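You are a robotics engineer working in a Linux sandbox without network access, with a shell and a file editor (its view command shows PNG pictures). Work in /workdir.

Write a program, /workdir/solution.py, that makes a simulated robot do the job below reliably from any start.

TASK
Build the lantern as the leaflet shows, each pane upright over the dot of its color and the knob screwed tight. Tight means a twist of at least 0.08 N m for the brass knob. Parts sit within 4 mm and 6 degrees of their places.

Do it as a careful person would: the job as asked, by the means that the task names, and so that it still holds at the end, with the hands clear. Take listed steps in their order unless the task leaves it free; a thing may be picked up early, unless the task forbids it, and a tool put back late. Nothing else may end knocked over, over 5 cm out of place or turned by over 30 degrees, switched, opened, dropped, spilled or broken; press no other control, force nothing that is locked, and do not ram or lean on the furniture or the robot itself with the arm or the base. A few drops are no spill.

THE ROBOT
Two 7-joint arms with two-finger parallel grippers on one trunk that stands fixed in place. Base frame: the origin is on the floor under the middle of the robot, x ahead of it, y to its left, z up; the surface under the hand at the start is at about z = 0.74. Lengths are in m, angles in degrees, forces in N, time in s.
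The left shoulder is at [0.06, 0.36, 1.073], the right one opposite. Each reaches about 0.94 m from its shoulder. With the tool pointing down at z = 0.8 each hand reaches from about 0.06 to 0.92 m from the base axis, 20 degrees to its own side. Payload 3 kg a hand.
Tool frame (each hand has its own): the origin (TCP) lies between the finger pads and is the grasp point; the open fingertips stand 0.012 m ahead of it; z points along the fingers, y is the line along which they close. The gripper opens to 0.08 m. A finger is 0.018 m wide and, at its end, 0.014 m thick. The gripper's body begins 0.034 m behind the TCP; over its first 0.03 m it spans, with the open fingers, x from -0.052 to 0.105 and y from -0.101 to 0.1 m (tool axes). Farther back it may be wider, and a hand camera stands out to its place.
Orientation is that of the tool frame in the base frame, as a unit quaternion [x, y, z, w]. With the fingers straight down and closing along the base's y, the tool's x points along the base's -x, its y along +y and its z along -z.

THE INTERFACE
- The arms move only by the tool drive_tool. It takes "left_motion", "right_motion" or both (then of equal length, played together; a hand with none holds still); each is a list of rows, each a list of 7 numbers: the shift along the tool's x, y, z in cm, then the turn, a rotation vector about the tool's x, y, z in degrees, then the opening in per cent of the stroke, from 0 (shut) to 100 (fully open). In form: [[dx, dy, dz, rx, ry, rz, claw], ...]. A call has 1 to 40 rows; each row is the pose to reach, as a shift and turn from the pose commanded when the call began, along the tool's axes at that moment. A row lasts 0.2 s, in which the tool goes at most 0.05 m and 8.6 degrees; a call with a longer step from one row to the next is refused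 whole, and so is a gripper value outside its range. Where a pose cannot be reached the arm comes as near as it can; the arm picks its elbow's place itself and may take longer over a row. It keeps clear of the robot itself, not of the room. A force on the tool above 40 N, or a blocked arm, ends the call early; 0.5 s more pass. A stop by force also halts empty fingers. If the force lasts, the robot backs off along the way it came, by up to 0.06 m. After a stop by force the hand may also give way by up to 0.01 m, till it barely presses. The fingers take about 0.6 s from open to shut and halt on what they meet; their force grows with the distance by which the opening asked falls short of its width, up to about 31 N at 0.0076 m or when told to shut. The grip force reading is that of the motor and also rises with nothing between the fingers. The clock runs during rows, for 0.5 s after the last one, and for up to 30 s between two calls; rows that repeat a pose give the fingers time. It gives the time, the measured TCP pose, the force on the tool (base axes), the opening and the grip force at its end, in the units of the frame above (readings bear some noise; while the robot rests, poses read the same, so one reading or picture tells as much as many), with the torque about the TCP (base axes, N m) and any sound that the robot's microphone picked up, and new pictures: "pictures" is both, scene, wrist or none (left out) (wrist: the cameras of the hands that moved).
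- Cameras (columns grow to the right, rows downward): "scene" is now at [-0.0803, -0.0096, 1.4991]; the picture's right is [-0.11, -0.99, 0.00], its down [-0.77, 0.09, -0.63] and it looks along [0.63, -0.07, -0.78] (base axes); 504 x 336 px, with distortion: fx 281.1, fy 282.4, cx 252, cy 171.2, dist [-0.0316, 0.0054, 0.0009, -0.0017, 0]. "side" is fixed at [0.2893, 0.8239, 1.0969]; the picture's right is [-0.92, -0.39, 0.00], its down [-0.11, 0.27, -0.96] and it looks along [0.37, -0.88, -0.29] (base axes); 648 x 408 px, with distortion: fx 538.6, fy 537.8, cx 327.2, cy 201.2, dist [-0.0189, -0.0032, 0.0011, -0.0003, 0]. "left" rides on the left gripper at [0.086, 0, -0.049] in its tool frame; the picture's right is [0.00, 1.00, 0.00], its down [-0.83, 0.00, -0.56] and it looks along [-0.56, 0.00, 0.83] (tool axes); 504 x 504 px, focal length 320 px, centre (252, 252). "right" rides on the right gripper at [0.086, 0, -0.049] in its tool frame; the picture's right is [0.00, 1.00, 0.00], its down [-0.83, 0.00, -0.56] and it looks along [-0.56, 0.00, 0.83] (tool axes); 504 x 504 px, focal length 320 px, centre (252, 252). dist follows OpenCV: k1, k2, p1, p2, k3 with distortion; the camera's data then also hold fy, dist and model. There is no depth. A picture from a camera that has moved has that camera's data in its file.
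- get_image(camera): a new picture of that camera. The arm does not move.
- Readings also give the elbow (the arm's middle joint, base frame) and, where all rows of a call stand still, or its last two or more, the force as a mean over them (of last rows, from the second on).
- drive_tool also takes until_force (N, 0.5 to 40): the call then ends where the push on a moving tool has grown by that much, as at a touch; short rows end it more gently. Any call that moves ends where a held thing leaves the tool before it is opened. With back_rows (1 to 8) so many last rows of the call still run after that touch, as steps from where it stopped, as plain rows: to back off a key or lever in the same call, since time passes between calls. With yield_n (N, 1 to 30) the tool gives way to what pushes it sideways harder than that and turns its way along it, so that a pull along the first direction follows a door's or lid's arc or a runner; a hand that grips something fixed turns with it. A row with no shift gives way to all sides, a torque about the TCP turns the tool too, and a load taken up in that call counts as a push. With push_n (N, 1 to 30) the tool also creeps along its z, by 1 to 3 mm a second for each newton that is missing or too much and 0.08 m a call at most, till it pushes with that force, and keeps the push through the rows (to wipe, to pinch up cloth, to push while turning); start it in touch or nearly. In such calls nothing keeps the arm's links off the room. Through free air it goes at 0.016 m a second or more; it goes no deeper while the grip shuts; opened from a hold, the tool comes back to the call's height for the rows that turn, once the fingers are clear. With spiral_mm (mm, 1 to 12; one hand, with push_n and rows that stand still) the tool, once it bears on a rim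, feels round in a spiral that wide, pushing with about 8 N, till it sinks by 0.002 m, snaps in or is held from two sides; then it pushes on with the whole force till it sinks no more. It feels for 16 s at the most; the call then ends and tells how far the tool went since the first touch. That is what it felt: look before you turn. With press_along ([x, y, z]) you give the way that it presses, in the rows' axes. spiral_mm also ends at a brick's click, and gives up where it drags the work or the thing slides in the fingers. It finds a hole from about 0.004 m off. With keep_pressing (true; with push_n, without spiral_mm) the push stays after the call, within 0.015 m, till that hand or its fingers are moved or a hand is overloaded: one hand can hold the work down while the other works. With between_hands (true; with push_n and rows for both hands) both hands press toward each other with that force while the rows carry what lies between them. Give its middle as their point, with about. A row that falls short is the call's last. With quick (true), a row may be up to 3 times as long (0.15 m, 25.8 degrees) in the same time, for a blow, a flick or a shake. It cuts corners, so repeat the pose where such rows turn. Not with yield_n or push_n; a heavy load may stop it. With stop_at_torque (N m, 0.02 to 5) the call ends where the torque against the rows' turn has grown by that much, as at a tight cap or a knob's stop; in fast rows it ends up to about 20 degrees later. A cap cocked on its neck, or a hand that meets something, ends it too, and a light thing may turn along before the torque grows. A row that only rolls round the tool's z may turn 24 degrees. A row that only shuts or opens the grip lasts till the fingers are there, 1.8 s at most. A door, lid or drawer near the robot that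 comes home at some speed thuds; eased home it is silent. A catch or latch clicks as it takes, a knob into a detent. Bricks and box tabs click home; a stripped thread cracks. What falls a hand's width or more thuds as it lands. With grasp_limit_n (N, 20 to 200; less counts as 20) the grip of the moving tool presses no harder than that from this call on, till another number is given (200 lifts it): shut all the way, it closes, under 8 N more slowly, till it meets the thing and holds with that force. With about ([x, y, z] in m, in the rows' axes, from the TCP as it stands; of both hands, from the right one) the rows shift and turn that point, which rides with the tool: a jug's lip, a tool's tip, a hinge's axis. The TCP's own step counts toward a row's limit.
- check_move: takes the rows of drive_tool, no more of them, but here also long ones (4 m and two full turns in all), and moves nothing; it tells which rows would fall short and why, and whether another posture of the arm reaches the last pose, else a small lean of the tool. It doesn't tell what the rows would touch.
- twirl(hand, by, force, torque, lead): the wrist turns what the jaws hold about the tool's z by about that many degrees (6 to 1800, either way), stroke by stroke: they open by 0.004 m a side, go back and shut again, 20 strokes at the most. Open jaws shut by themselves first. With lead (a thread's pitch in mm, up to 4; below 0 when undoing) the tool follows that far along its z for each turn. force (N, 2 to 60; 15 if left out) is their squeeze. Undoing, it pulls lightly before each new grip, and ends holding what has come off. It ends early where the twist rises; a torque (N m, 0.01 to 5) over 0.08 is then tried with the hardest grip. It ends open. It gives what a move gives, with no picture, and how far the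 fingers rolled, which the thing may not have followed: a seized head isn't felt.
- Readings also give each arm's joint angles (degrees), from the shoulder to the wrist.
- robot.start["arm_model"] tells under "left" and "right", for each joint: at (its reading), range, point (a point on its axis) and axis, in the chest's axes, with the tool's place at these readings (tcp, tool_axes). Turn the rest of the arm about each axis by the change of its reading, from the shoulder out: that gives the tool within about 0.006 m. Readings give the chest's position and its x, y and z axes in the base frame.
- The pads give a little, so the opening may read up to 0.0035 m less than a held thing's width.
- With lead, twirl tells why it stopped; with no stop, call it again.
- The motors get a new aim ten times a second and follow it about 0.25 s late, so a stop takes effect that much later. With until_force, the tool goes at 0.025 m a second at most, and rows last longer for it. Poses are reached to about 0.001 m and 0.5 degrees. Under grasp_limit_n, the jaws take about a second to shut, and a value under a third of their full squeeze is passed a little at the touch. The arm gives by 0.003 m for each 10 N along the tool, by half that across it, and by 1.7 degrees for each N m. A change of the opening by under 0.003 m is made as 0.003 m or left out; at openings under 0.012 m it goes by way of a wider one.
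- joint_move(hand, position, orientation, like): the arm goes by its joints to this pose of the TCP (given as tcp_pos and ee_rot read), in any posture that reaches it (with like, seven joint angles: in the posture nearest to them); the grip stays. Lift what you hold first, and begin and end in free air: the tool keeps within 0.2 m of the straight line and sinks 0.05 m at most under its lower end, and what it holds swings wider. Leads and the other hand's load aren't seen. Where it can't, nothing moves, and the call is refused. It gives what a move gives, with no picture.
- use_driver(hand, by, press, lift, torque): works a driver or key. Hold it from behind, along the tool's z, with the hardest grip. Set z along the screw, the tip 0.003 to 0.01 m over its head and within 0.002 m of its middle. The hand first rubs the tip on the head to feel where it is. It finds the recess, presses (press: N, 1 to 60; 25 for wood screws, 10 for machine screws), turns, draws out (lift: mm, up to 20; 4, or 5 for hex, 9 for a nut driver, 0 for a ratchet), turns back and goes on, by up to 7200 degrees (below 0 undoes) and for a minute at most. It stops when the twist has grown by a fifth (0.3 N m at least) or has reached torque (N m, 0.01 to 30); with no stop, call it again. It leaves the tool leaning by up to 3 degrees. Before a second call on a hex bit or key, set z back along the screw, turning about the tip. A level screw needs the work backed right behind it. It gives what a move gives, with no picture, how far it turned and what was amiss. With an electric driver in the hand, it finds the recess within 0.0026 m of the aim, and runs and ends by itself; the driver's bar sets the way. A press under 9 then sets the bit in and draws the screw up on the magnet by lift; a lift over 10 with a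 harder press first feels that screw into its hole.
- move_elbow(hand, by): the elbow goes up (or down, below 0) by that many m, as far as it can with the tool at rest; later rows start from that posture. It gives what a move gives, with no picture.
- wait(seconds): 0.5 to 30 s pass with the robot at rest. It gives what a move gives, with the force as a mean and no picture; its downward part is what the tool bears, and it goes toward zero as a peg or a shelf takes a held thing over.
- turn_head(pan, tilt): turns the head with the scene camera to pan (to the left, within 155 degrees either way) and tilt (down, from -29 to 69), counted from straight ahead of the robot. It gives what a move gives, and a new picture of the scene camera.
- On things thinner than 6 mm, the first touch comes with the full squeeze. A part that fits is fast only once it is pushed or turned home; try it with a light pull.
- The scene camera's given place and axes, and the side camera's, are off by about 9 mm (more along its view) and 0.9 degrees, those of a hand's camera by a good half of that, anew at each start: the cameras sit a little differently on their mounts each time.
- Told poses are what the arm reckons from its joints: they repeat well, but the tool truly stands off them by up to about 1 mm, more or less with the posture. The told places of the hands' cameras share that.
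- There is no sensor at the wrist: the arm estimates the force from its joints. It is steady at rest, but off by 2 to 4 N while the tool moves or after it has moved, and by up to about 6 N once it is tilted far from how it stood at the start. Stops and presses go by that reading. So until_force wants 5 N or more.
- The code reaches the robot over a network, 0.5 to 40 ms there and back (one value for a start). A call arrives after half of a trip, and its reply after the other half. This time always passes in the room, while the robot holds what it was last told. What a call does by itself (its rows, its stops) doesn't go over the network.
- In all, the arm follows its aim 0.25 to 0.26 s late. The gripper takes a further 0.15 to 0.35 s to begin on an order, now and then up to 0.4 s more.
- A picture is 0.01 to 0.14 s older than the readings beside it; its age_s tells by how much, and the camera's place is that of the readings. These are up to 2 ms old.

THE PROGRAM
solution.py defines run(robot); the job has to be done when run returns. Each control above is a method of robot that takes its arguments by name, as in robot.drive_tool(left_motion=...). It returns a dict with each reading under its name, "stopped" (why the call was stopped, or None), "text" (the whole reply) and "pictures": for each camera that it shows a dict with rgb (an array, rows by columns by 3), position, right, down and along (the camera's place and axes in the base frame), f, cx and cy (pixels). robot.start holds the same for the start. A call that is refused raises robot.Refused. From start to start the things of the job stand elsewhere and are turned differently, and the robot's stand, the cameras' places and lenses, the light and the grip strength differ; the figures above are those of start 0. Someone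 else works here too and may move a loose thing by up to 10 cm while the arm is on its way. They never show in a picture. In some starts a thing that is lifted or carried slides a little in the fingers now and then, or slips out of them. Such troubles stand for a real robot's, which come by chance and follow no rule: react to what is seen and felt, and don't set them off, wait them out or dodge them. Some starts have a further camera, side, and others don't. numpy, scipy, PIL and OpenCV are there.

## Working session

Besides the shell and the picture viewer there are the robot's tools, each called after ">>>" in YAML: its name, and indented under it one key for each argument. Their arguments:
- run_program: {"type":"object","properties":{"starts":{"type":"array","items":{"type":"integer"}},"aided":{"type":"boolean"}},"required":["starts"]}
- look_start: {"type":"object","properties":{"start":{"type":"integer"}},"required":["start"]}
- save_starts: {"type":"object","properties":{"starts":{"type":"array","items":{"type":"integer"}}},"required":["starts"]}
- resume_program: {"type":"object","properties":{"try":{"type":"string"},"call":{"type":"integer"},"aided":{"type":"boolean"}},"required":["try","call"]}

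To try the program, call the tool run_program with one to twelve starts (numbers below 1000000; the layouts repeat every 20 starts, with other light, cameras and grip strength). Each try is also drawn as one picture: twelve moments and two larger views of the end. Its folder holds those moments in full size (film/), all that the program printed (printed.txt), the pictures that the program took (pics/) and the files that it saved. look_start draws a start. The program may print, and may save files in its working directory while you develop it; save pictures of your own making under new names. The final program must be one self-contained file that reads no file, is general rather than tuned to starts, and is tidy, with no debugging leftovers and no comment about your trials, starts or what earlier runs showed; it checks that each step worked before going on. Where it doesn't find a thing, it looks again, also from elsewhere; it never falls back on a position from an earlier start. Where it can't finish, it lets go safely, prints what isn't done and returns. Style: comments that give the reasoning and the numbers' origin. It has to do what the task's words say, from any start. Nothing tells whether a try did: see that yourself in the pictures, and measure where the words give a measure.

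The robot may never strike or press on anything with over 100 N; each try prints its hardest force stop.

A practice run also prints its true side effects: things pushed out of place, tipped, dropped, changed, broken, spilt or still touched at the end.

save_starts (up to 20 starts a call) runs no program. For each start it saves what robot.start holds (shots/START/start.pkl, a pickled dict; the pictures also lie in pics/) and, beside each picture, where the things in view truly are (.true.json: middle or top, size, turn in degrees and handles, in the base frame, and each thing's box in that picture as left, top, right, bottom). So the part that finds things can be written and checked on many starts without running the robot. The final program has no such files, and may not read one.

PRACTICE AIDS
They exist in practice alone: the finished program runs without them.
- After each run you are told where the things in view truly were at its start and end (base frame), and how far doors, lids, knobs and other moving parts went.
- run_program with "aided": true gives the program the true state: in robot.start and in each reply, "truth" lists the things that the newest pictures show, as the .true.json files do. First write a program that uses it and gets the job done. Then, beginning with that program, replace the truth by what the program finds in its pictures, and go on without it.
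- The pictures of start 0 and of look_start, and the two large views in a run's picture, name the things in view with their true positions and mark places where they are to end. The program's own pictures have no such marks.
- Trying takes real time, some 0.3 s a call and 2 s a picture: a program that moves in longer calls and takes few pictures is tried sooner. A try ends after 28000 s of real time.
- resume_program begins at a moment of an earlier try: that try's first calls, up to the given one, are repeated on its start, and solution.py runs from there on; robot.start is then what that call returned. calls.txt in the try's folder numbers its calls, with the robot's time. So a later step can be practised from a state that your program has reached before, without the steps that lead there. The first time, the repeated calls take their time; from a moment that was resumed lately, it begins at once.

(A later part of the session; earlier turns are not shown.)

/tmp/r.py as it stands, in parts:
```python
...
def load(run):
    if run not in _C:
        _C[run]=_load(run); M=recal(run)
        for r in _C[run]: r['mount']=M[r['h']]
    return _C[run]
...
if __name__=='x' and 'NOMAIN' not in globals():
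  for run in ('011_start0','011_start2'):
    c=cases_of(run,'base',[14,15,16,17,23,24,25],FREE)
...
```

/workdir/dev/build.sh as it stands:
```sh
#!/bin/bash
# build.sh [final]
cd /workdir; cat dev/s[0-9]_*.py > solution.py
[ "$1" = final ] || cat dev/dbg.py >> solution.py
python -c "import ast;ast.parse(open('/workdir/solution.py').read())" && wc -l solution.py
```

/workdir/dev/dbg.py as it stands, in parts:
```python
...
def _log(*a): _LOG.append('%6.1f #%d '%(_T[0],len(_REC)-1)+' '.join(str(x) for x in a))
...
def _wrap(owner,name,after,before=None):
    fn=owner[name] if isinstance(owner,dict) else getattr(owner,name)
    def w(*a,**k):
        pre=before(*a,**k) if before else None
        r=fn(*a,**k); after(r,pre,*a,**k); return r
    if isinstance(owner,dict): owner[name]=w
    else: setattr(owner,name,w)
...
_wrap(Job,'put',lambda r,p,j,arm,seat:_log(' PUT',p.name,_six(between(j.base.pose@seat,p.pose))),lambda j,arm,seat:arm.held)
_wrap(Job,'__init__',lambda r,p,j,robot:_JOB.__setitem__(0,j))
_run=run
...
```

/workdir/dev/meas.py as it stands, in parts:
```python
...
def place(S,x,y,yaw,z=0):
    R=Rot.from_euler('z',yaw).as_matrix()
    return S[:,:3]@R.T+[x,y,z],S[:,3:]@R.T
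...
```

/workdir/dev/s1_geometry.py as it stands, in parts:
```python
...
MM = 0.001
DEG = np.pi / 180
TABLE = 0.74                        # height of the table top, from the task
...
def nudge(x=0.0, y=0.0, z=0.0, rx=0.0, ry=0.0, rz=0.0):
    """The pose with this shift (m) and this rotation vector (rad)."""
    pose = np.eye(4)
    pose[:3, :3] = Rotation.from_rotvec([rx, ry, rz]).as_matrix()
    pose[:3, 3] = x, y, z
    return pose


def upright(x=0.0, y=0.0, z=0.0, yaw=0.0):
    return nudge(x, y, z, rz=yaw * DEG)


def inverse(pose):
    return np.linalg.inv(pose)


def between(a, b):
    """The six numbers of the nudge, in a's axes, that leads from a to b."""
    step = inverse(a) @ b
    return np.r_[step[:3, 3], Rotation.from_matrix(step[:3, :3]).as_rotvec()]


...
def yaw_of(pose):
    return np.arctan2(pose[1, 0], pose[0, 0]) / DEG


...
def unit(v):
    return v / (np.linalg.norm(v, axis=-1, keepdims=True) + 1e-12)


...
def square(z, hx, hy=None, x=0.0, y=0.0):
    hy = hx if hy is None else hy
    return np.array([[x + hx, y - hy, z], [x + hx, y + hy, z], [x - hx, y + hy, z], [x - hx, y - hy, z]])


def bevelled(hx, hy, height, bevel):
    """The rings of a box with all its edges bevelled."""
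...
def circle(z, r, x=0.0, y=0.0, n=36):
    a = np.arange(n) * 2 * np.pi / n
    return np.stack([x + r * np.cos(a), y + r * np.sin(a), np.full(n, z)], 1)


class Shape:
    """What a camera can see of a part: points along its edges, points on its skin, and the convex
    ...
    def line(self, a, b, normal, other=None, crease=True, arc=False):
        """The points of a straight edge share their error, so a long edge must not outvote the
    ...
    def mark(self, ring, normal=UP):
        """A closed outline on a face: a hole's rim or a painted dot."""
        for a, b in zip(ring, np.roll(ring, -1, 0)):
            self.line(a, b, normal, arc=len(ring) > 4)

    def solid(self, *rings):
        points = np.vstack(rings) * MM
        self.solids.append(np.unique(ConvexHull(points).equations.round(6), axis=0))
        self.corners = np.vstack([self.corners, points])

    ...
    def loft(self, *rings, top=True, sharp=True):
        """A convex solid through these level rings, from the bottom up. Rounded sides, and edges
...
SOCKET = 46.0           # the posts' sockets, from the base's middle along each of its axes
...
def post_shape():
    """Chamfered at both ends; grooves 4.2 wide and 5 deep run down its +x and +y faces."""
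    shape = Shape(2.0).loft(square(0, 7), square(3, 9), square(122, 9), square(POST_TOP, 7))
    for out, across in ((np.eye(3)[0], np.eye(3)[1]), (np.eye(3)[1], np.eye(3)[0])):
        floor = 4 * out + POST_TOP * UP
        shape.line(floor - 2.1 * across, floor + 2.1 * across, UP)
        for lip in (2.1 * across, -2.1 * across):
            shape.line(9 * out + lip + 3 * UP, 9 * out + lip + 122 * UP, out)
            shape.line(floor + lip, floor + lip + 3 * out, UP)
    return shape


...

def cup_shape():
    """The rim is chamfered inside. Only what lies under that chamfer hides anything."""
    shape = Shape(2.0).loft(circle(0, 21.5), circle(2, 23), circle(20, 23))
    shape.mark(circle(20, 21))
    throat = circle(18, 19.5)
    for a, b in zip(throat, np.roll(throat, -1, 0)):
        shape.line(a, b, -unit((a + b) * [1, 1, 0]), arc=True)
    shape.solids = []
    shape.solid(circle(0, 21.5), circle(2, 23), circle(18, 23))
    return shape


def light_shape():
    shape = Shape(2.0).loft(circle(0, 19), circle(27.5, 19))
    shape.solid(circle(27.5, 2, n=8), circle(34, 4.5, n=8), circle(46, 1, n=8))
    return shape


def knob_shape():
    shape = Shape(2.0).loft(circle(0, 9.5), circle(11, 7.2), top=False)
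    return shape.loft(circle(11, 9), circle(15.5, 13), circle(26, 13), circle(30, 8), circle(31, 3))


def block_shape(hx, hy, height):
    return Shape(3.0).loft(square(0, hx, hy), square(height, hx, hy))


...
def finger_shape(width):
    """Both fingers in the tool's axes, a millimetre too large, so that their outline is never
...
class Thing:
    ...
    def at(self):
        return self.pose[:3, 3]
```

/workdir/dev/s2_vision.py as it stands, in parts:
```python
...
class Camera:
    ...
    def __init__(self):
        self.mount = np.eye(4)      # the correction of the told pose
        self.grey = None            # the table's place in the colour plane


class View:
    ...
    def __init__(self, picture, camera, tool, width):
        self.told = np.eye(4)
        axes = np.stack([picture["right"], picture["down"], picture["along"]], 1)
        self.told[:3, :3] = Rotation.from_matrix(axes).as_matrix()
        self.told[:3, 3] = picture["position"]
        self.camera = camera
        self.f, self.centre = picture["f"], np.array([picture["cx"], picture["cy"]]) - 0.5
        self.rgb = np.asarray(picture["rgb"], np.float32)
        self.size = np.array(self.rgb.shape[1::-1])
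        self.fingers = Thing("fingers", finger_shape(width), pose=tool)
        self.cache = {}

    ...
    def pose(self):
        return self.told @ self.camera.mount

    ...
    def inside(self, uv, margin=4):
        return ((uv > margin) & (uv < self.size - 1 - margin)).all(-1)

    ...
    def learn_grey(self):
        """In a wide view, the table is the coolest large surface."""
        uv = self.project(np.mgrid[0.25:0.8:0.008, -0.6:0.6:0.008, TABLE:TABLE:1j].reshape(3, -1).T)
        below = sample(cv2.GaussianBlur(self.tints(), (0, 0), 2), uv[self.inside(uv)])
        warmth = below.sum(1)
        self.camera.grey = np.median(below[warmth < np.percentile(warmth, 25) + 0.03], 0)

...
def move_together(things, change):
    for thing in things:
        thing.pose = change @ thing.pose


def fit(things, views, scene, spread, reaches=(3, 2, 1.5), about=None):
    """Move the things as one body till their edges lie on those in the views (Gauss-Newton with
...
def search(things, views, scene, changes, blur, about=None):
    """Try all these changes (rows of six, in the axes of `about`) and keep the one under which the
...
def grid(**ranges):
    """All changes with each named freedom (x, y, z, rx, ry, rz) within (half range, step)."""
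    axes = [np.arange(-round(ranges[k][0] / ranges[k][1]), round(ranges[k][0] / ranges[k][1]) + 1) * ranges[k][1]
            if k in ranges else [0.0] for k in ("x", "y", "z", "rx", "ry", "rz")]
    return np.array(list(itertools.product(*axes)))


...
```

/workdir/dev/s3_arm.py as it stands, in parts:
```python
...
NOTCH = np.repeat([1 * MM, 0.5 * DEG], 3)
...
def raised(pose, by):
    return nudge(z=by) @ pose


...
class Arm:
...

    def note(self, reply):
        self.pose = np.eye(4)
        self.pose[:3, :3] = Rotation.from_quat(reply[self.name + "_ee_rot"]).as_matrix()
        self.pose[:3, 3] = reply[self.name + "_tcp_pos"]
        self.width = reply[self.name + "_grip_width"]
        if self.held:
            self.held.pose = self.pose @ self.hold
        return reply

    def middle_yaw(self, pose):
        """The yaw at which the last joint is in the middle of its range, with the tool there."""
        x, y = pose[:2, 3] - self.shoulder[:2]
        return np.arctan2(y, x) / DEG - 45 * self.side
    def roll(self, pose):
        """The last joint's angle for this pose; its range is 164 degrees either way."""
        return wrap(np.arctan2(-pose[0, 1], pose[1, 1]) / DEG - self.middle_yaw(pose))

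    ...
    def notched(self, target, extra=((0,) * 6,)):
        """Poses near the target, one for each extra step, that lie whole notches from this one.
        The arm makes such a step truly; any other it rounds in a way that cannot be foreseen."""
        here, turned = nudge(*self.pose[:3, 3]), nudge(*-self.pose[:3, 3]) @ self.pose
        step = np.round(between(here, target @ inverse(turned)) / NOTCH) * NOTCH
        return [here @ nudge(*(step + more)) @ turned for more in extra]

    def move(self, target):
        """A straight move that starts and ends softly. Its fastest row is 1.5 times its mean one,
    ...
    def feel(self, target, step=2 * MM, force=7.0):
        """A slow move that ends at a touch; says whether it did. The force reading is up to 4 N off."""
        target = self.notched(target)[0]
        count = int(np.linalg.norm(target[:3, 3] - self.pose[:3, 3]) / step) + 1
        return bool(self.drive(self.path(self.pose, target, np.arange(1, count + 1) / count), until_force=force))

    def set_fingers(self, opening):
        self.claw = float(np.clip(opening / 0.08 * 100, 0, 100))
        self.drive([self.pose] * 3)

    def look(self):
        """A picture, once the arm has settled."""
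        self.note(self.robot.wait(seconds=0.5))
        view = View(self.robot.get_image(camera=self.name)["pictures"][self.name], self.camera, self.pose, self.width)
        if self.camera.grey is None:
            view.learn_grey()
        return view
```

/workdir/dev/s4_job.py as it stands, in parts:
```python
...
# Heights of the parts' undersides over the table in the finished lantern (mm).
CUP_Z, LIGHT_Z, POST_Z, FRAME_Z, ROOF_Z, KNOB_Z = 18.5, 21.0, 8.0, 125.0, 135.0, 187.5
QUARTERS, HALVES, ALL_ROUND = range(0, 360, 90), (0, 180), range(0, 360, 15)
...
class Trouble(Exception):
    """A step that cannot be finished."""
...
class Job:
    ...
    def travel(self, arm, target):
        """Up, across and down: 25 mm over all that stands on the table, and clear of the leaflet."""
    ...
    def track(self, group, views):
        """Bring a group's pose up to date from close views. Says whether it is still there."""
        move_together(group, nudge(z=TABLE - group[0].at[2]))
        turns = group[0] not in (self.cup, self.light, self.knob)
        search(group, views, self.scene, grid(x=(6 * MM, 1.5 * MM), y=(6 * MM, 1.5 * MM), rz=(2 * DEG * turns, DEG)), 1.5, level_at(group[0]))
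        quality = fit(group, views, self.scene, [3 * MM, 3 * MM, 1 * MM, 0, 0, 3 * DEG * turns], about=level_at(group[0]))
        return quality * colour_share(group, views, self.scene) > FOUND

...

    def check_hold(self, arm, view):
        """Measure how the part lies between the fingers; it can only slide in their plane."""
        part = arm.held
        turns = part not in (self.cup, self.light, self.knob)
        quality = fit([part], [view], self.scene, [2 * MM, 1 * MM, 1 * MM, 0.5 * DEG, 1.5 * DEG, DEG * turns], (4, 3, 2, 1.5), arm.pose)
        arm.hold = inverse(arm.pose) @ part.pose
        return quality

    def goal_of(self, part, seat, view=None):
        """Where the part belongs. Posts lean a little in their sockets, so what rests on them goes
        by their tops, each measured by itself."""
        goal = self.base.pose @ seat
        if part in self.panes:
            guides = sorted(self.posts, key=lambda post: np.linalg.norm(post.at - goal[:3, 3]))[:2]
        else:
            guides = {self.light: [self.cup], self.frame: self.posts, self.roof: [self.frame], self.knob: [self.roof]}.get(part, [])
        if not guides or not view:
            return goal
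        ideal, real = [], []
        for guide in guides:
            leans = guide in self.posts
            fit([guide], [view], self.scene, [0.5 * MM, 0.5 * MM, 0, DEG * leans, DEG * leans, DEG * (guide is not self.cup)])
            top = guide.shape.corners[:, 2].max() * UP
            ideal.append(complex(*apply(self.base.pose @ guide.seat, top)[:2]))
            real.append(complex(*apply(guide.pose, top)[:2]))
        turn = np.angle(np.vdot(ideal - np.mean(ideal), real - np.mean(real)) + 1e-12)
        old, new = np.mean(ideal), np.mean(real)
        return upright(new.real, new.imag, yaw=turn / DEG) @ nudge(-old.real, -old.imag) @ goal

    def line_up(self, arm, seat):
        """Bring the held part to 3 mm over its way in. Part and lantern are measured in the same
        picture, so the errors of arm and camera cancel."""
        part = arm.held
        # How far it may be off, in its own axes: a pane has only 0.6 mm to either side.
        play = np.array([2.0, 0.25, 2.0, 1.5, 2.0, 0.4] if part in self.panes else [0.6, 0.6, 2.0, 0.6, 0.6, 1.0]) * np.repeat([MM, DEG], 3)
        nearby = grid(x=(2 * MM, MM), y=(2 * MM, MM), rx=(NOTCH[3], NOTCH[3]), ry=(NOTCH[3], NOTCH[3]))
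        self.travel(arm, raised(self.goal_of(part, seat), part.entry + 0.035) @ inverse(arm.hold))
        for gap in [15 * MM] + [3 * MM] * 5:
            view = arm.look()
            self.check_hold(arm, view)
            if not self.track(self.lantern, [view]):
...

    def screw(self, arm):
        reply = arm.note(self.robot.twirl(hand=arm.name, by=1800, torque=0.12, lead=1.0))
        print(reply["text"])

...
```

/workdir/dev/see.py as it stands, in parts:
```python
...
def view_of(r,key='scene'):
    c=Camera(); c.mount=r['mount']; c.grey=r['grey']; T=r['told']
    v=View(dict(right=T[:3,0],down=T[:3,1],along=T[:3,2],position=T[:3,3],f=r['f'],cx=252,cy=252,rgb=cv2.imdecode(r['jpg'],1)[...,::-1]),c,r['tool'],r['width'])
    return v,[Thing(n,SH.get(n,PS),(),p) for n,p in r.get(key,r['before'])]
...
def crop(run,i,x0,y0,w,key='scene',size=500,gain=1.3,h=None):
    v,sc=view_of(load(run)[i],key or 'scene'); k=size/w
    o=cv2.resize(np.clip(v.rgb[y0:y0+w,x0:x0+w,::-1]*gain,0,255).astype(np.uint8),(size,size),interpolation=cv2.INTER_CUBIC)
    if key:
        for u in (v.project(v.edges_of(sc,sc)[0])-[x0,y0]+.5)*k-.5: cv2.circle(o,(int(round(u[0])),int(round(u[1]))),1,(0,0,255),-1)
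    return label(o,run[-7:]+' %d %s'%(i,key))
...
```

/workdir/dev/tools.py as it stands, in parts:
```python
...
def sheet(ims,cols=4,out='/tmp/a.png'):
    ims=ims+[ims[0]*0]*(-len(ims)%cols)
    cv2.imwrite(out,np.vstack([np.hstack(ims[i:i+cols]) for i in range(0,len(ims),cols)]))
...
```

```bash
cd /workdir/dev; python - <<'E'
s=open('s1_geometry.py').read()
a=s.index('def cup_shape'); b=s.index('def knob_shape')
s=s[:a]+'''def cup_shape():
    """The rim is chamfered inside. Only what lies under that chamfer hides anything."""
    shape = Shape(2.0).loft(circle(0, 21.6), circle(1.4, 23), circle(19, 23), sharp=False)
    shape.edges = shape.edges[shape.edges[:, 2] < 18.5 * MM]
    shape.mark(circle(20, 23.1))
    shape.mark(circle(20, 21))
    throat = circle(18, 20)
    for a, b in zip(throat, np.roll(throat, -1, 0)):
        shape.line(a, b, -unit((a + b) * [1, 1, 0]), arc=True)
    shape.solids = []
    shape.solid(circle(0, 21.6), circle(1.4, 23), circle(17.5, 23))
    return shape


def light_shape():
    shape = Shape(2.0).loft(circle(0, 17.5), circle(1.5, 19), circle(26.2, 19), circle(27.2, 18), sharp=False)
    shape.solid(circle(27.2, 2, n=8), circle(34, 4.5, n=8), circle(46, 1, n=8))
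    return shape


'''+s[b:]
s=s.replace("grooves 4.2 wide","grooves 4 wide").replace("2.1 * across","2 * across")
s=s.replace("Shape(3.0).loft(square(0, hx, hy), square(height, hx, hy))","Shape(3.0).loft(*bevelled(hx, hy, height, 1.0), sharp=False)")
open('s1_geometry.py','w').write(s)
E
cp /tmp/r.py /tmp/rlib.py; cat > /tmp/q.py <<'E'
NOMAIN=1; exec(open('/tmp/rlib.py').read())
run='011_start0'; rec=load(run)
idx=[i for i,r in enumerate(rec) if r['held']=='green pane']; print(idx)
anchor=None
for i in idx:
    v,sc=view_of(rec[i],'before')
    base=[t for t in sc if t.name=='base'][0]; posts=[t for t in sc if t.name=='post']; pane=[t for t in sc if t.name=='green pane'][0]
    if anchor is None: anchor=inverse(v.fingers.pose)@pane.pose
    pane.pose=v.fingers.pose@anchor
    seats=[upright(z=7*MM, yaw=yaw) @ nudge(-SOCKET * MM, -SOCKET * MM) for yaw in QUARTERS]
    for p in posts: p.seat=min(seats,key=lambda s:np.linalg.norm((base.pose@s)[:3,3]-p.at)); p.pose=base.pose@p.seat
    q0=fit([pane],[v],sc,[1.5*MM,1.5*MM,1*MM,.5*DEG,1*DEG,1*DEG],(4,3,2,1.5),v.fingers.pose)
    q1=fit([base]+posts,[v],sc,[2*MM,2*MM,1*MM,.3*DEG,.3*DEG,DEG])
    side=min([base.pose@upright(z=24*MM,yaw=90*k)@upright(SOCKET*MM,yaw=90+h) for k in range(4) for h in (0,180)],key=lambda s:np.linalg.norm(between(s,pane.pose)*[1,1,0,0,0,.1]))
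    g=sorted(posts,key=lambda p:np.linalg.norm(p.at-side[:3,3]))[:2]; s=''
    for p in g:
        p0=p.pose; q=fit([p],[v],sc,[.3*MM,.3*MM,0,0,0,1*DEG],(2,1.5)); s+=' %.2f %s'%(q,(side[:3,:3].T@(p.at-p0[:3,3]))[:2]*1000)
    f=np.repeat([1000,1/DEG],3)
    print(i,'hold %.2f'%q0,between(anchor,inverse(v.fingers.pose)@pane.pose)*f,'lantern %.2f'%q1,base.at*1000,base.pose[:2,2]/DEG,'\n     off',between(side,pane.pose)*f,s)
E
python /tmp/q.py
```

```text
011_start0 right 0.3 [ 0.17 -4.21 -4.3   0.25 -0.   -0.01] [642.72  18.62 740.  ] 28.597996390348335
011_start0 left 0.2 [ 2.76  2.76 -2.31 -0.27 -0.15  0.21] [643.5   17.54 740.  ] 28.583215174651695
[55, 56, 57, 58, 59, 60, 61, 62, 63, 64]
55 hold 0.87 [ 0.6  -0.98 -0.72  0.07  0.06  0.4 ] lantern 0.89 [643.95  17.28 740.21] [ 0.19 -0.04] 
     off [ -2.33  -0.54 143.04  -0.08   0.34   0.06]  0.92 [-0.02  0.13] 0.80 [ 0.02 -0.06]
56 hold 0.94 [ 0.65 -1.09 -0.78  0.03  0.1   0.04] lantern 0.91 [644.12  17.31 740.48] [ 0.17 -0.07] 
     off [  4.6   -0.05 121.99  -0.1   -0.68   0.13]  0.94 [-0.04  0.1 ] 0.85 [ 0.03 -0.05]
57 hold 0.91 [ 0.21 -0.72  0.12  0.06 -0.19  0.37] lantern 0.89 [643.83  17.1  740.28] [ 0.17 -0.06] 
     off [  4.55   0.23 110.87  -0.46  -0.81   0.46]  0.85 [-0.02  0.12] 0.80 [ 0.03 -0.04]
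58 hold 0.90 [ 0.23 -0.88  0.09  0.12 -0.11  0.34] lantern 0.91 [643.97  17.23 740.3 ] [ 0.17 -0.05] 
     off [  3.5   -0.46 142.44  -0.07  -1.07  -0.91]  0.87 [ 0.03 -0.06] 0.93 [-0.03  0.1 ]
59 hold 0.97 [ 0.52 -0.55 -0.7   0.01  0.07  0.17] lantern 0.91 [643.9   17.16 740.6 ] [ 0.2  -0.06] 
     off [  4.41   0.79 121.96   0.23  -0.47   0.27]  0.91 [-0.01  0.12] 0.89 [ 0.02 -0.04]
60 hold 0.91 [ 0.59 -0.86 -0.74  0.02  0.08  0.31] lantern 0.91 [644.18  17.27 740.33] [ 0.16 -0.06] 
     off [  5.49   0.39 110.47   0.71  -0.75   0.51]  0.92 [-0.03  0.12] 0.84 [ 0.03 -0.04]
61 hold 0.42 [ 0.58 -0.66 -0.74  0.07 -0.02 -0.37] lantern 0.91 [644.07  17.15 740.37] [ 0.18 -0.07] 
     off [  3.87  -0.1  142.23  -0.02  -0.22  -1.76]  0.90 [-0.05  0.11] 0.86 [ 0.03 -0.06]
62 hold 0.96 [ 0.61 -0.92 -0.81  0.07  0.02  0.1 ] lantern 0.90 [644.15  17.23 740.39] [ 0.19 -0.05] 
     off [  4.81   0.16 123.06   0.3   -0.54  -0.37]  0.85 [ 0.04 -0.04] 0.94 [-0.07  0.13]
63 hold 0.30 [ 0.72  0.21 -0.52 -0.03 -0.22 -0.16] lantern 0.86 [644.48  17.38 740.42] [ 0.16 -0.06] 
     off [  5.17   2.15 110.42   0.66  -1.04  -0.06]  0.71 [-0.03  0.14] 0.84 [ 0.03 -0.03]
64 hold 0.91 [ 0.66 -1.   -0.78  0.01 -0.05  0.37] lantern 0.90 [644.31  17.16 740.47] [ 0.15 -0.05] 
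     off [  4.93   0.37 110.37  -0.06  -0.29   0.45]  0.91 [-0.04  0.09] 0.86 [ 0.05 -0.05]
```

```bash
cd /workdir/dev; python - <<'E'
s=open('s2_vision.py').read()
s=s.replace('''        self.mount = np.eye(4)      # the correction of the told pose
''','''        self.mount = np.eye(4)      # the correction of the told pose
        self.to_tool = None         # the tool's pose in the told camera's axes
''')
s=s.replace('''        self.fingers = Thing("fingers", finger_shape(width), pose=tool)
''','''        # The tool's reading is noisier than the camera's told pose, so go by the latter from now on.
        if camera.to_tool is None:
            camera.to_tool = inverse(self.told) @ tool
        self.fingers = Thing("fingers", finger_shape(width), pose=self.told @ camera.to_tool)
''')
open('s2_vision.py','w').write(s)
s=open('s3_arm.py').read()
s=s.replace('''    def note(self, reply):
        self.pose = np.eye(4)
        self.pose[:3, :3] = Rotation.from_quat(reply[self.name + "_ee_rot"]).as_matrix()
        self.pose[:3, 3] = reply[self.name + "_tcp_pos"]
        self.width = reply[self.name + "_grip_width"]
        if self.held:
            self.held.pose = self.pose @ self.hold
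        return reply
''','''    def note(self, reply):
        pose = nudge(*reply[self.name + "_tcp_pos"])
        pose[:3, :3] = Rotation.from_quat(reply[self.name + "_ee_rot"]).as_matrix()
        self.now_at(pose)
        self.width = reply[self.name + "_grip_width"]
        return reply

    def now_at(self, pose):
        self.pose = pose
        if self.held:
            self.held.pose = pose @ self.hold
''')
s=s.replace('''        if self.camera.grey is None:
            view.learn_grey()''','''        self.now_at(view.fingers.pose)
        if self.camera.grey is None:
            view.learn_grey()''')
open('s3_arm.py','w').write(s)
s=open('s4_job.py').read()
s=s.replace("18.5, 21.0, 8.0, 125.0, 135.0, 187.5","18.0, 22.0, 7.0, 124.0, 134.0, 186.5")
a=s.index('    def check_hold'); b=s.index('    def screw')
s=s[:a]+'''    def check_hold(self, arm, view):
        """Measure how the part lies between the fingers; it can only slide in their plane."""
        part = arm.held
        turns = part not in (self.cup, self.light, self.knob)
        spread = [1.5 * MM, 1 * MM, 1 * MM, 0.5 * DEG, 1.5 * DEG, DEG * turns]
        search([part], [view], self.scene, grid(y=(2 * MM, 0.25 * MM), rx=(DEG, 0.5 * DEG), rz=(2 * DEG * turns, 0.5 * DEG)), 1.0, arm.pose)
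        quality, kept = fit([part], [view], self.scene, spread, (4, 3, 2, 1.5), arm.pose), part.pose
        search([part], [view], self.scene, grid(x=(8 * MM, MM), z=(10 * MM, MM), ry=(12 * DEG, DEG)), 1.3, arm.pose)
        slid = fit([part], [view], self.scene, spread, about=arm.pose)
        if slid < quality + 0.08:
            part.pose = kept
        arm.hold = inverse(arm.pose) @ part.pose
        return max(quality, slid)

    def goal_of(self, part, seat, view=None):
        """Where the part belongs. What rests on another part goes by that part's own place."""
        guide = {self.light: self.cup, self.roof: self.frame, self.knob: self.roof}.get(part)
        if view:
            # A camera's tilt that is 0.3 degrees off would shift the posts' tops by 0.6 mm.
            tall = len(self.lantern) > 4
            fit(self.lantern, [view], self.scene, [MM, MM, MM, 0.3 * DEG * tall, 0.3 * DEG * tall, DEG], (2, 1.5))
        if not guide:
            return self.base.pose @ seat
        if view:
            fit([guide], [view], self.scene, [0.4 * MM, 0.4 * MM, 0, 0, 0, 0.5 * DEG * (guide is not self.cup)], (2, 1.5))
        return guide.pose @ inverse(guide.seat) @ seat

    def line_up(self, arm, seat):
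        """Bring the held part to 3 mm over its way in. Part and lantern are measured in the same
        picture, so the errors of arm and camera cancel."""
        part = arm.held
        # How far it may be off, in its own axes: a pane has only 0.5 mm to either side.
        play = np.array([1.5, 0.2, 2.0, 1.5, 1.5, 0.35] if part in self.panes else [0.6, 0.6, 2.0, 0.6, 0.6, 1.0]) * np.repeat([MM, DEG], 3)
        nearby = grid(x=(2 * MM, MM), y=(2 * MM, MM), rx=(NOTCH[3], NOTCH[3]), ry=(NOTCH[3], NOTCH[3]))
        self.travel(arm, raised(self.goal_of(part, seat), part.entry + 0.035) @ inverse(arm.hold))
        for gap in [15 * MM] + [3 * MM] * 6:
            view = arm.look()
            self.check_hold(arm, view)
            if not self.track(self.lantern, [view]):
                raise Trouble("the lantern is not where it was")
            goal = self.goal_of(part, seat, view)
            over = raised(goal, part.entry + gap)

            def miss(tool):
                return np.linalg.norm(between(over, tool @ arm.hold) / play)

            best = min(arm.notched(over @ inverse(arm.hold), nearby), key=miss)
            if miss(arm.pose) < max(1.2, miss(best) + 0.4):
                break
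            arm.move(best)
        return goal

    def lower(self, arm, goal):
        """Feel the part into its way, then down to its seat. Gives how far short of it it is."""
        part = arm.held

        def short():
            return part.at[2] - goal[2, 3]

        inside = part.entry - 5 * MM
        arm.feel(raised(arm.pose, inside - short()), 1 * MM, 7 if part in self.panes else 11)
        if short() < inside + 2.5 * MM:
            if short() > 4 * MM:
                arm.feel(raised(goal, 3 * MM) @ inverse(arm.hold), 4 * MM, 10)
            if short() < 5 * MM:
                arm.feel(raised(arm.pose, -8 * MM - short()), 1 * MM, 12)
        return short()

    def put(self, arm, seat):
        part = arm.held
        for attempt in range(3):
            goal = self.line_up(arm, seat)
            if self.lower(arm, goal) < (4 * MM if part is not self.knob else 12 * MM):
                break
            arm.move(raised(arm.pose, 0.02))
        else:
            raise Trouble(f"the {part.name} does not go in")
        if part is self.knob:
            self.screw(arm)
        arm.held = None
        arm.set_fingers(part.opening)
        part.pose, part.seat = goal, seat
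        self.lantern.append(part)
        arm.move(raised(arm.pose, 0.06))
        view = arm.look()
        self.track(self.lantern, [view])
        fit([part], [view], self.scene, [1 * MM, 1 * MM, 1 * MM, DEG, DEG, DEG], (4, 3, 2, 1.5))
        part.pose = self.base.pose @ seat

'''+s[b:]
s=s.replace('''        move_together(group, nudge(z=TABLE - group[0].at[2]))
''','''        move_together(group, upright(*group[0].at[:2], TABLE, yaw_of(group[0].pose)) @ inverse(group[0].pose))
''')
open('s4_job.py','w').write(s)
s=open('dbg.py').read()
s=s.replace("_wrap(Job,'__init__'","_wrap(Job,'lower',lambda r,p,j,arm,goal:_log(' LOWER',arm.held.name,'short %.1f'%(r*1000)))\n_wrap(Job,'__init__'")
open('dbg.py','w').write(s)
E
./build.sh
```

```text
1195 solution.py
```

>>> run_program:
  starts: [0]

```text
start 0: the program ran to its end; ended at 749 s after 501 calls; force stops 0; side effects: none; picture: runs/013_start0/film.png
truly, at the start (base frame, m): lantern base middle [0.643, 0.018, 0.752], turned -62.0 degrees; brass cup middle [0.412, -0.093, 0.75], turned 155.0 degrees; battery tea light middle [0.493, 0.027, 0.763], turned -83.0 degrees; grooved post middle [0.65, 0.375, 0.807], turned -108.0 degrees; grooved post middle [0.634, 0.327, 0.807], turned 162.0 degrees; grooved post middle [0.619, 0.28, 0.807], turned -108.0 degrees; grooved post middle [0.603, 0.232, 0.807], turned 162.0 degrees; red heart pane middle [0.625, -0.19, 0.794], turned -118.0 degrees; yellow star pane middle [0.554, -0.152, 0.794], turned -118.0 degrees; green fir pane middle [0.66, -0.209, 0.794], turned -118.0 degrees; blue flower pane middle [0.589, -0.171, 0.794], turned -118.0 degrees; top frame middle [0.442, 0.209, 0.749], turned 10.0 degrees; copper roof middle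 [0.521, -0.434, 0.771], turned 78.0 degrees; brass knob middle [0.453, -0.338, 0.755], turned -110.0 degrees; post block middle [0.627, 0.304, 0.75], turned -108.0 degrees; pane block middle [0.607, -0.181, 0.749], turned -118.0 degrees
truly, at the end (base frame, m): lantern base middle [0.646, 0.018, 0.752], turned -61.0 degrees; brass cup middle [0.646, 0.018, 0.768], turned 154.0 degrees; battery tea light middle [0.647, 0.018, 0.785], turned -100.0 degrees; grooved post middle [0.627, -0.045, 0.809], turned 28.0 degrees; grooved post middle [0.664, 0.08, 0.809], turned -151.0 degrees; grooved post middle [0.708, 0.0, 0.809], turned 119.0 degrees; grooved post middle [0.583, 0.036, 0.809], turned -62.0 degrees; red heart pane middle [0.605, -0.003, 0.813], turned 119.0 degrees; yellow star pane middle [0.668, -0.023, 0.813], turned -151.0 degrees; green fir pane middle [0.687, 0.04, 0.813], turned -61.0 degrees; blue flower pane middle [0.624, 0.058, 0.813], turned 29.0 degrees; top frame middle [0.646, 0.018, 0.872], turned 28.0 degrees; copper roof middle [0.646, 0.018, 0.904], turned 118.0 degrees; brass knob middle [0.646, 0.018, 0.944], turned -59.0 degrees; post block middle [0.627, 0.303, 0.75], turned -108.0 degrees
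t: 740.2
left_tcp_pos: [0.4209, 0.4203, 1.1202]
left_ee_rot: [-0.005, 1.0, -0.002, -0.001]
left_contact_force: [-1.8, -1.1, -1.9]
left_mean force: [-1.73, -1.11, -1.83]
left_ft_torque: [-0.33, -0.47, -0.17]
left_grip_width: 0.0469
left_gripper_force: 0.0
left_joint angles: [-8.8, -34.5, -0.7, 144.4, -0.2, 70.2, -8.6]
left_elbow: [-0.0501, 0.3438, 1.3798]
right_tcp_pos: [0.6464, 0.0196, 0.9507]
right_ee_rot: [0.616, 0.788, -0.014, 0.0]
right_contact_force: [-2.2, -1.1, -0.9]
right_mean force: [-2.22, -1.12, -0.92]
right_ft_torque: [0.03, -0.28, 0.14]
right_grip_width: 0.0403
right_gripper_force: 0.0
right_joint angles: [40.7, 34.4, -9.6, 87.1, 5.6, 60.6, 105.9]
right_elbow: [0.2548, -0.2102, 1.2879]
chest position: [0.0001, 0.0, 1.0733]
chest axes: [[1.0, 0.0, 0.0], [0.0, 1.0, 0.0], [0.0, 0.0, 1.0]]
head pan, tilt: [-6.5, 50.9]
fingers rolled: 1050.0
strokes: 7
```

View /workdir/runs/013_start0/film.png

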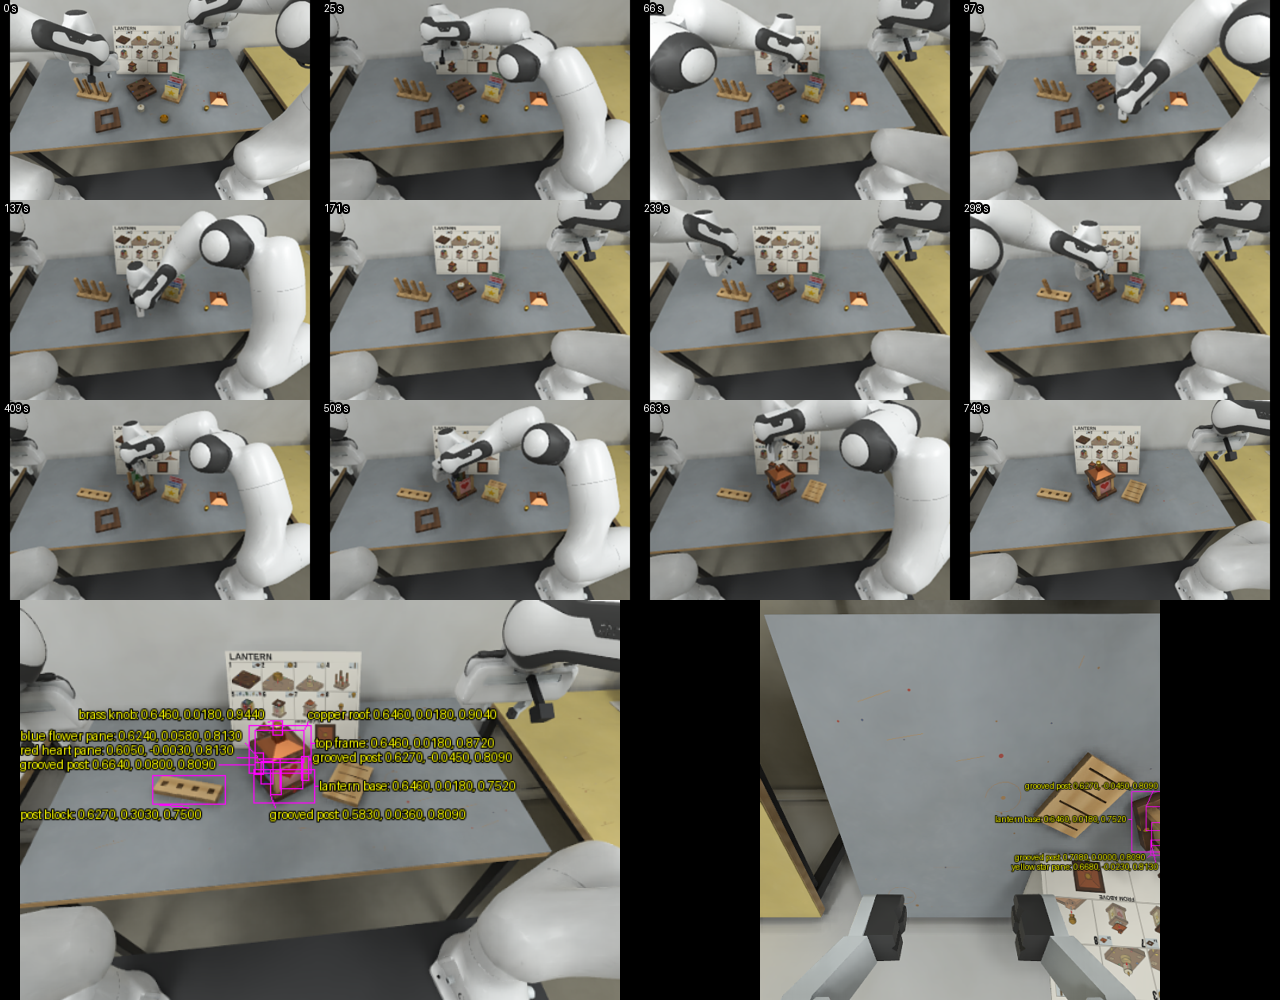

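```bash
cd /workdir; cp solution.py /tmp/sol_013.py; grep -v "    fit\|track" runs/013_start0/log.txt | awk '/TAKE green/{f=1} f||/LOWER|calibr|locate/' | cut -c1-190 | grep -v "hold 0.[89]" | head -120
```

```text
  21.6 #2   locate base 0.74 [0.650 0.018 0.738] 29
  43.9 #6 calibrate 0.1 [0.5 -4.3 -4.3][0.24 -0.04 0.05]
  55.0 #7   locate base 0.75 [0.640 0.016 0.736] 29
  76.6 #11 calibrate 0.4 [2.5 2.7 -2.3][-0.31 -0.09 0.14]
  76.6 #11   locate post block 0.61 [0.627 0.303 0.740] 72
  76.6 #11   locate pane block 0.68 [0.607 -0.180 0.740] 62
  76.6 #11   locate top frame 0.92 [0.442 0.208 0.740] 10
  76.6 #11   locate roof 0.80 [0.521 -0.433 0.740] -12
  76.6 #11   locate cup 0.54 [0.412 -0.094 0.740] 0
  76.6 #11   locate tea light 0.87 [0.493 0.027 0.740] 0
  76.6 #11   locate knob 0.58 [0.454 -0.338 0.740] 0
 120.7 #16  LOWER cup short -0.1
 161.4 #24  LOWER tea light short 1.0
 223.1 #32  LOWER post short 0.0
 270.8 #38  LOWER post short -0.0
 310.5 #44  LOWER post short 0.3
 352.4 #51  LOWER post short 0.1
 356.3 #52 TAKE green pane right roll 3 [0.660 -0.209 0.745]
 362.1 #52   left MOVE  err [2.6 -0.1 0.5][0.29 -0.26 -0.02] F [-2.0, -1.0, -1.4] w 0.0341 
 373.8 #54   right feel  err [-0.3 0.1 -0.1][0.06 -0.10 0.50] F [-0.4, -0.2, -0.2] w 0.018 
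 375.1 #54   fingers 0 0.0024 31.6
 375.1 #54  took True [0.2 -0.1 -0.2][-0.00 -0.14 -0.24]
 382.2 #55    goal off nominal [0.0 0.0 0.0][0.00 -0.00 0.00] part off goal [-1.6 -0.7 144.0][-0.16 0.02 0.50]
 384.7 #56    goal off nominal [-0.0 -0.0 0.0][-0.00 0.00 0.00] part off goal [0.7 0.0 123.2][0.21 -0.20 -0.03]
 387.1 #57    goal off nominal [-0.0 -0.0 0.0][-0.00 0.00 0.00] part off goal [-0.1 0.5 111.0][0.49 0.15 -0.04]
 390.1 #57   right feel stopped in row 9 (right hand): touch err [-1.1 0.2 -4.0][0.08 0.01 0.04] F [-1.8, 0.2, -0.8] w 0.0022 green pane z 130.8
 390.1 #57  LOWER green pane short 107.0
 394.7 #58    goal off nominal [-0.0 0.0 0.0][-0.00 0.00 0.00] part off goal [-0.7 0.1 142.9][0.12 -0.26 -0.02]
 397.2 #59    goal off nominal [0.0 0.0 -0.0][-0.00 0.00 -0.00] part off goal [0.8 -0.0 122.9][0.38 0.19 -0.04]
 399.7 #60    goal off nominal [0.0 0.0 0.0][-0.00 0.00 -0.00] part off goal [-0.2 0.5 110.8][0.43 0.15 -0.02]
 402.6 #60   right feel  err [-1.1 0.6 0.1][0.15 0.05 -0.04] F [-0.9, -1.0, 0.9] w 0.0022 green pane z 126.7
 408.8 #60   right feel  err [0.1 0.0 0.3][-0.02 -0.09 0.10] F [-1.2, 0.6, 0.6] w 0.0022 green pane z 26.4
 411.6 #60   right feel  err [-0.6 -0.9 -7.9][0.04 0.51 0.06] F [-3.8, -0.2, 11.9] w 0.0022 green pane z 24.3
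 411.6 #60  LOWER green pane short 0.4
 414.8 #60   right MOVE  err [1.6 1.0 7.2][0.00 0.00 0.00] F [-1.4, -0.2, -3.0] w 0.0185 
 415.8 #61  PUT green pane [0.0 0.0 0.0][0.00 -0.00 -0.00]
 415.8 #61 TAKE red pane right roll -0 [0.624 -0.190 0.745]
 427.0 #63   right feel  err [-0.2 -0.1 -0.5][-0.00 0.00 -0.00] F [-1.3, -0.3, 1.0] w 0.0185 
 428.5 #63   fingers 0 0.0022 31.1
 428.5 #63  took True [-0.3 -0.4 -0.5][-0.01 -0.00 0.10]
 438.4 #64    goal off nominal [0.0 0.0 0.0][-0.00 -0.00 0.00] part off goal [0.7 0.7 142.8][-0.08 0.02 -0.19]
 440.9 #65    goal off nominal [-0.0 -0.0 0.0][-0.00 0.00 -0.00] part off goal [-0.4 -0.1 123.2][-0.39 -0.36 -0.18]
 443.4 #66    goal off nominal [0.0 0.0 0.0][0.00 -0.00 -0.00] part off goal [-0.1 -0.3 111.3][-0.48 0.36 -0.24]
 446.3 #66   right feel  err [-0.4 -0.6 0.0][0.00 0.01 0.04] F [-0.5, -0.9, 1.1] w 0.0022 red pane z 127.4
 452.6 #66   right feel  err [-0.2 0.7 0.3][0.26 -0.05 0.50] F [-1.4, -1.2, -0.5] w 0.0022 red pane z 27.0
 455.5 #66   right feel stopped in row 12 (right hand): touch err [0.1 0.2 -8.0][-0.22 -0.14 0.00] F [-1.0, -0.6, -0.3] w 0.0024 red pane z 24.0
 455.5 #66  LOWER red pane short -0.0
 459.4 #67  PUT red pane [0.0 0.0 0.0][-0.00 -0.00 0.00]
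 459.4 #67 TAKE blue pane right roll -3 [0.589 -0.171 0.745]
 473.7 #69   right feel  err [0.2 -0.5 0.5][-0.10 -0.06 0.00] F [-0.3, -0.7, 0.3] w 0.0185 
 475.2 #69   fingers 0 0.0031 31.5
 475.2 #69  took True [0.5 0.7 0.2][0.10 -0.16 0.70]
 486.1 #70    goal off nominal [0.0 -0.0 0.0][0.00 -0.00 0.00] part off goal [-1.4 -0.1 142.6][0.14 0.07 -1.01]
 488.6 #71    goal off nominal [-0.0 -0.0 0.0][0.00 -0.00 0.00] part off goal [0.9 -0.1 123.1][-0.27 0.26 -0.02]
 491.1 #72    goal off nominal [0.0 -0.0 0.0][0.00 0.00 -0.00] part off goal [0.7 0.4 111.2][-0.55 -0.26 -0.00]
 493.7 #73    goal off nominal [0.0 0.0 0.0][-0.00 -0.00 0.00] part off goal [0.6 -0.6 111.1][0.09 -0.79 -0.09]
 496.2 #74    goal off nominal [-0.0 0.0 0.0][-0.00 -0.00 0.00] part off goal [-0.3 -0.1 111.3][-0.03 -0.17 -0.10]
 499.2 #74   right feel  err [-1.6 -0.5 0.5][0.08 0.08 0.02] F [-1.9, -0.8, -0.9] w 0.0031 blue pane z 126.8
 505.4 #74   right feel  err [-0.1 0.4 -0.5][0.11 0.03 -0.00] F [-0.6, 0.7, 0.2] w 0.0031 blue pane z 27.3
 508.1 #74   right feel stopped in row 11 (right hand): touch err [0.7 -0.5 -8.7][-0.11 -0.03 0.00] F [-1.5, 0.2, 0.3] w 0.0031 blue pane z 25.0
 508.1 #74  LOWER blue pane short 1.0
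 512.0 #75  PUT blue pane [0.0 0.0 0.0][0.00 -0.00 -0.00]
 512.0 #75 TAKE yellow pane right roll -6 [0.554 -0.152 0.745]
 527.2 #77   right feel  err [-0.4 0.2 -0.1][-0.10 -0.06 -0.11] F [-1.5, -0.3, 1.7] w 0.018 
 528.8 #77   fingers 0 0.0022 31.2
 528.8 #77  took True [-0.8 -0.2 -0.7][-0.02 0.16 -0.31]
 534.7 #78    goal off nominal [-0.0 -0.0 0.0][0.00 -0.00 -0.00] part off goal [0.8 0.1 145.0][0.43 0.06 -0.19]
 537.3 #79    goal off nominal [0.0 0.0 0.0][0.00 -0.00 0.00] part off goal [-0.3 -0.4 122.7][-0.29 -0.07 -0.13]
 539.8 #80    goal off nominal [-0.0 0.0 0.0][-0.00 0.00 -0.00] part off goal [-0.9 0.0 110.6][0.01 0.34 -0.15]
 542.7 #80   right feel  err [-0.3 0.3 -0.0][0.07 -0.04 0.00] F [-0.4, -0.8, -0.3] w 0.0022 yellow pane z 126.6
 548.7 #80   right feel  err [0.0 0.4 0.2][-0.00 -0.00 -0.00] F [-1.1, -0.9, 0.3] w 0.0022 yellow pane z 26.4
 551.7 #80   right feel stopped in row 11 (right hand): touch err [-0.8 -0.4 -7.7][-0.14 -0.39 -0.00] F [-1.0, -1.1, 0.4] w 0.0022 yellow pane z 24.1
 551.7 #80  LOWER yellow pane short 0.1
 555.3 #81  PUT yellow pane [0.0 0.0 0.0][0.00 -0.00 0.00]
 555.3 #81 TAKE top frame left roll -17 [0.442 0.208 0.740]
 573.7 #83   left feel  err [-0.7 0.4 -0.3][-0.56 -0.13 0.00] F [-2.1, 0.1, -1.1] w 0.0471 
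 575.2 #83   fingers 0 0.0308 30.7
 575.2 #83  took True [-0.4 0.3 0.1][0.22 0.63 0.01]
 581.8 #84    hold 0.7929713093079008 [-1.3 0.1 0.2][0.01 0.14 0.19] w 0.0308
 581.8 #84    goal off nominal [-0.0 0.0 0.0][0.00 -0.00 -0.00] part off goal [-0.8 1.1 43.2][0.08 0.23 -0.32]
 584.3 #85    hold 0.7687387998008778 [0.0 -0.0 0.0][0.06 -0.02 0.01] w 0.0308
 584.3 #85    goal off nominal [-0.0 0.0 -0.0][0.00 0.00 -0.00] part off goal [0.3 0.3 23.2][0.12 0.10 0.21]
 586.9 #86    hold 0.749942326670581 [0.0 -0.0 -0.0][0.01 -0.02 0.01] w 0.0308
 586.9 #86    goal off nominal [0.0 0.0 0.0][-0.00 -0.00 -0.00] part off goal [0.4 0.4 11.1][0.12 0.06 0.21]
 589.8 #86   left feel  err [0.7 -1.4 1.0][0.05 0.17 -0.12] F [-1.2, -0.3, -1.2] w 0.0308 top frame z 126.1
 592.5 #86   left feel  err [-1.0 0.2 -5.7][0.04 -0.16 -0.00] F [-2.5, 0.0, 7.2] w 0.0308 top frame z 121.9
 592.5 #86  LOWER top frame short -2.1
 595.9 #86   left MOVE  err [0.7 -0.5 5.8][0.00 0.00 0.00] F [-2.2, -0.7, 0.7] w 0.0469 
 597.0 #87  PUT top frame [0.0 -0.0 0.0][0.00 -0.00 0.00]
 597.0 #87 TAKE roof right roll 42 [0.521 -0.433 0.740]
 615.8 #89   right feel  err [-0.2 -0.2 0.6][-0.00 -0.00 -0.16] F [-0.1, -2.5, 0.1] w 0.0462 
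 617.3 #89   fingers 0 0.0297 30.8
 617.3 #89  took True [-0.7 0.1 0.2][-0.18 0.14 0.50]
 625.5 #90    goal off nominal [-0.0 0.0 -0.0][0.00 -0.00 -0.00] part off goal [1.2 -3.0 45.1][0.07 0.80 -0.39]
 628.0 #91    goal off nominal [-0.0 0.1 -0.0][-0.00 0.00 -0.02] part off goal [-0.5 -0.4 23.1][-0.11 0.46 0.16]
 630.6 #92    goal off nominal [-0.1 0.1 -0.0][-0.00 0.00 -0.08] part off goal [0.1 -0.1 11.3][-0.06 -0.27 0.21]
 633.6 #92   right feel  err [-1.0 0.6 0.2][0.12 -0.03 0.10] F [0.1, -0.9, 0.7] w 0.0297 roof z 137.1
 636.8 #92   right feel stopped in row 12 (right hand): touch err [-0.1 -1.6 -7.3][-0.26 0.02 0.00] F [0.3, -1.3, 0.3] w 0.0297 roof z 133.4
 636.8 #92  LOWER roof short -0.6
 640.6 #93  PUT roof [0.0 0.0 0.0][0.00 -0.00 0.00]
 640.6 #93 TAKE knob right roll -3 [0.454 -0.338 0.740]
 645.9 #93   right MOVE  err [0.1 0.4 2.7][-0.07 -0.37 0.14] F [-0.7, -0.2, -1.0] w 0.0418 
 653.7 #95   right feel  err [-0.0 -0.4 -0.3][0.00 -0.00 -0.00] F [-1.3, 0.1, -1.0] w 0.0418 
 655.3 #95   fingers 0 0.0253 31.2
 655.3 #95  took True [0.1 0.8 0.2][0.17 0.19 0.08]
 663.2 #96    hold 0.6777161783548598 [1.0 0.3 -0.0][0.51 -1.98 -0.01] w 0.0253
 663.2 #96    goal off nominal [0.0 0.0 0.0][-0.00 -0.00 0.06] part off goal [1.4 -1.9 44.9][0.50 -1.78 0.01]
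 665.9 #97    hold 0.6476557142902922 [0.2 -0.2 -0.0][-0.62 -0.48 0.03] w 0.0253
 665.9 #97    goal off nominal [0.0 0.1 0.0][-0.00 0.00 0.10] part off goal [-0.7 -0.2 25.1][-0.46 -1.05 0.08]
 668.5 #98    hold 0.6790300763948586 [-0.1 0.2 -0.0][0.45 0.29 -0.02] w 0.0253
 668.5 #98    goal off nominal [0.1 0.1 0.0][0.00 0.00 0.15] part off goal [0.3 -1.0 12.5][0.50 -0.00 0.08]
 671.1 #99    hold 0.660194165876855 [-0.0 -0.2 0.1][-0.28 -0.21 0.01] w 0.0253
 671.1 #99    goal off nominal [0.1 0.2 0.0][0.00 0.00 0.17] part off goal [0.0 0.2 12.2][-0.50 -0.33 0.10]
 674.0 #99   right feel  err [-0.5 0.6 -2.1][0.13 -0.19 0.08] F [0.1, -0.1, 2.1] w 0.0253 knob z 192.8
 674.8 #99   right feel  err [-0.3 -0.0 -2.8][0.30 -0.28 -0.08] F [-1.1, 0.2, 6.6] w 0.0253 knob z 192.6
 674.8 #99  LOWER knob short 6.1
 743.6 #100  PUT knob [0.0 0.0 0.0][-0.00 -0.00 -0.00]
```

```bash
cd /workdir; cat > /tmp/m.py <<'E'
__name__='x'; exec(open('/workdir/dev/see.py').read())
R='013_start0'
ims=[at(R,100,'roof',(0,0,60),110,None,500),at(R,100,'roof',(0,0,60),110,'scene',500),at(R,99,'roof',(0,0,60),200,'scene',500),
at(R,92,'roof',(0,0,40),400,'scene',500),crop(R,86,0,0,504,'scene'),at(R,89,'roof',(0,0,55),130,'scene',500)]
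sheet(ims,3)
E
python /tmp/m.py; tail -14 runs/013_start0/calls.txt; cat runs/013_start0/printed.txt | tail -5
```

```text
488 668.5 s wait
489 668.5 s get_image
490 670.1 s drive_tool
491 671.1 s wait
492 671.1 s get_image
493 674.0 s drive_tool
494 674.8 s drive_tool
495 740.2 s twirl
496 741.3 s drive_tool
497 742.6 s drive_tool
498 743.6 s wait
499 743.6 s get_image
500 748.4 s drive_tool
501 749.3 s drive_tool
chest position: [0.0001, 0.0, 1.0733]
chest axes: [[1.0, 0.0, 0.0], [0.0, 1.0, 0.0], [0.0, 0.0, 1.0]]
head pan, tilt: [-6.5, 50.9]
fingers rolled: 1050.0
strokes: 7
```

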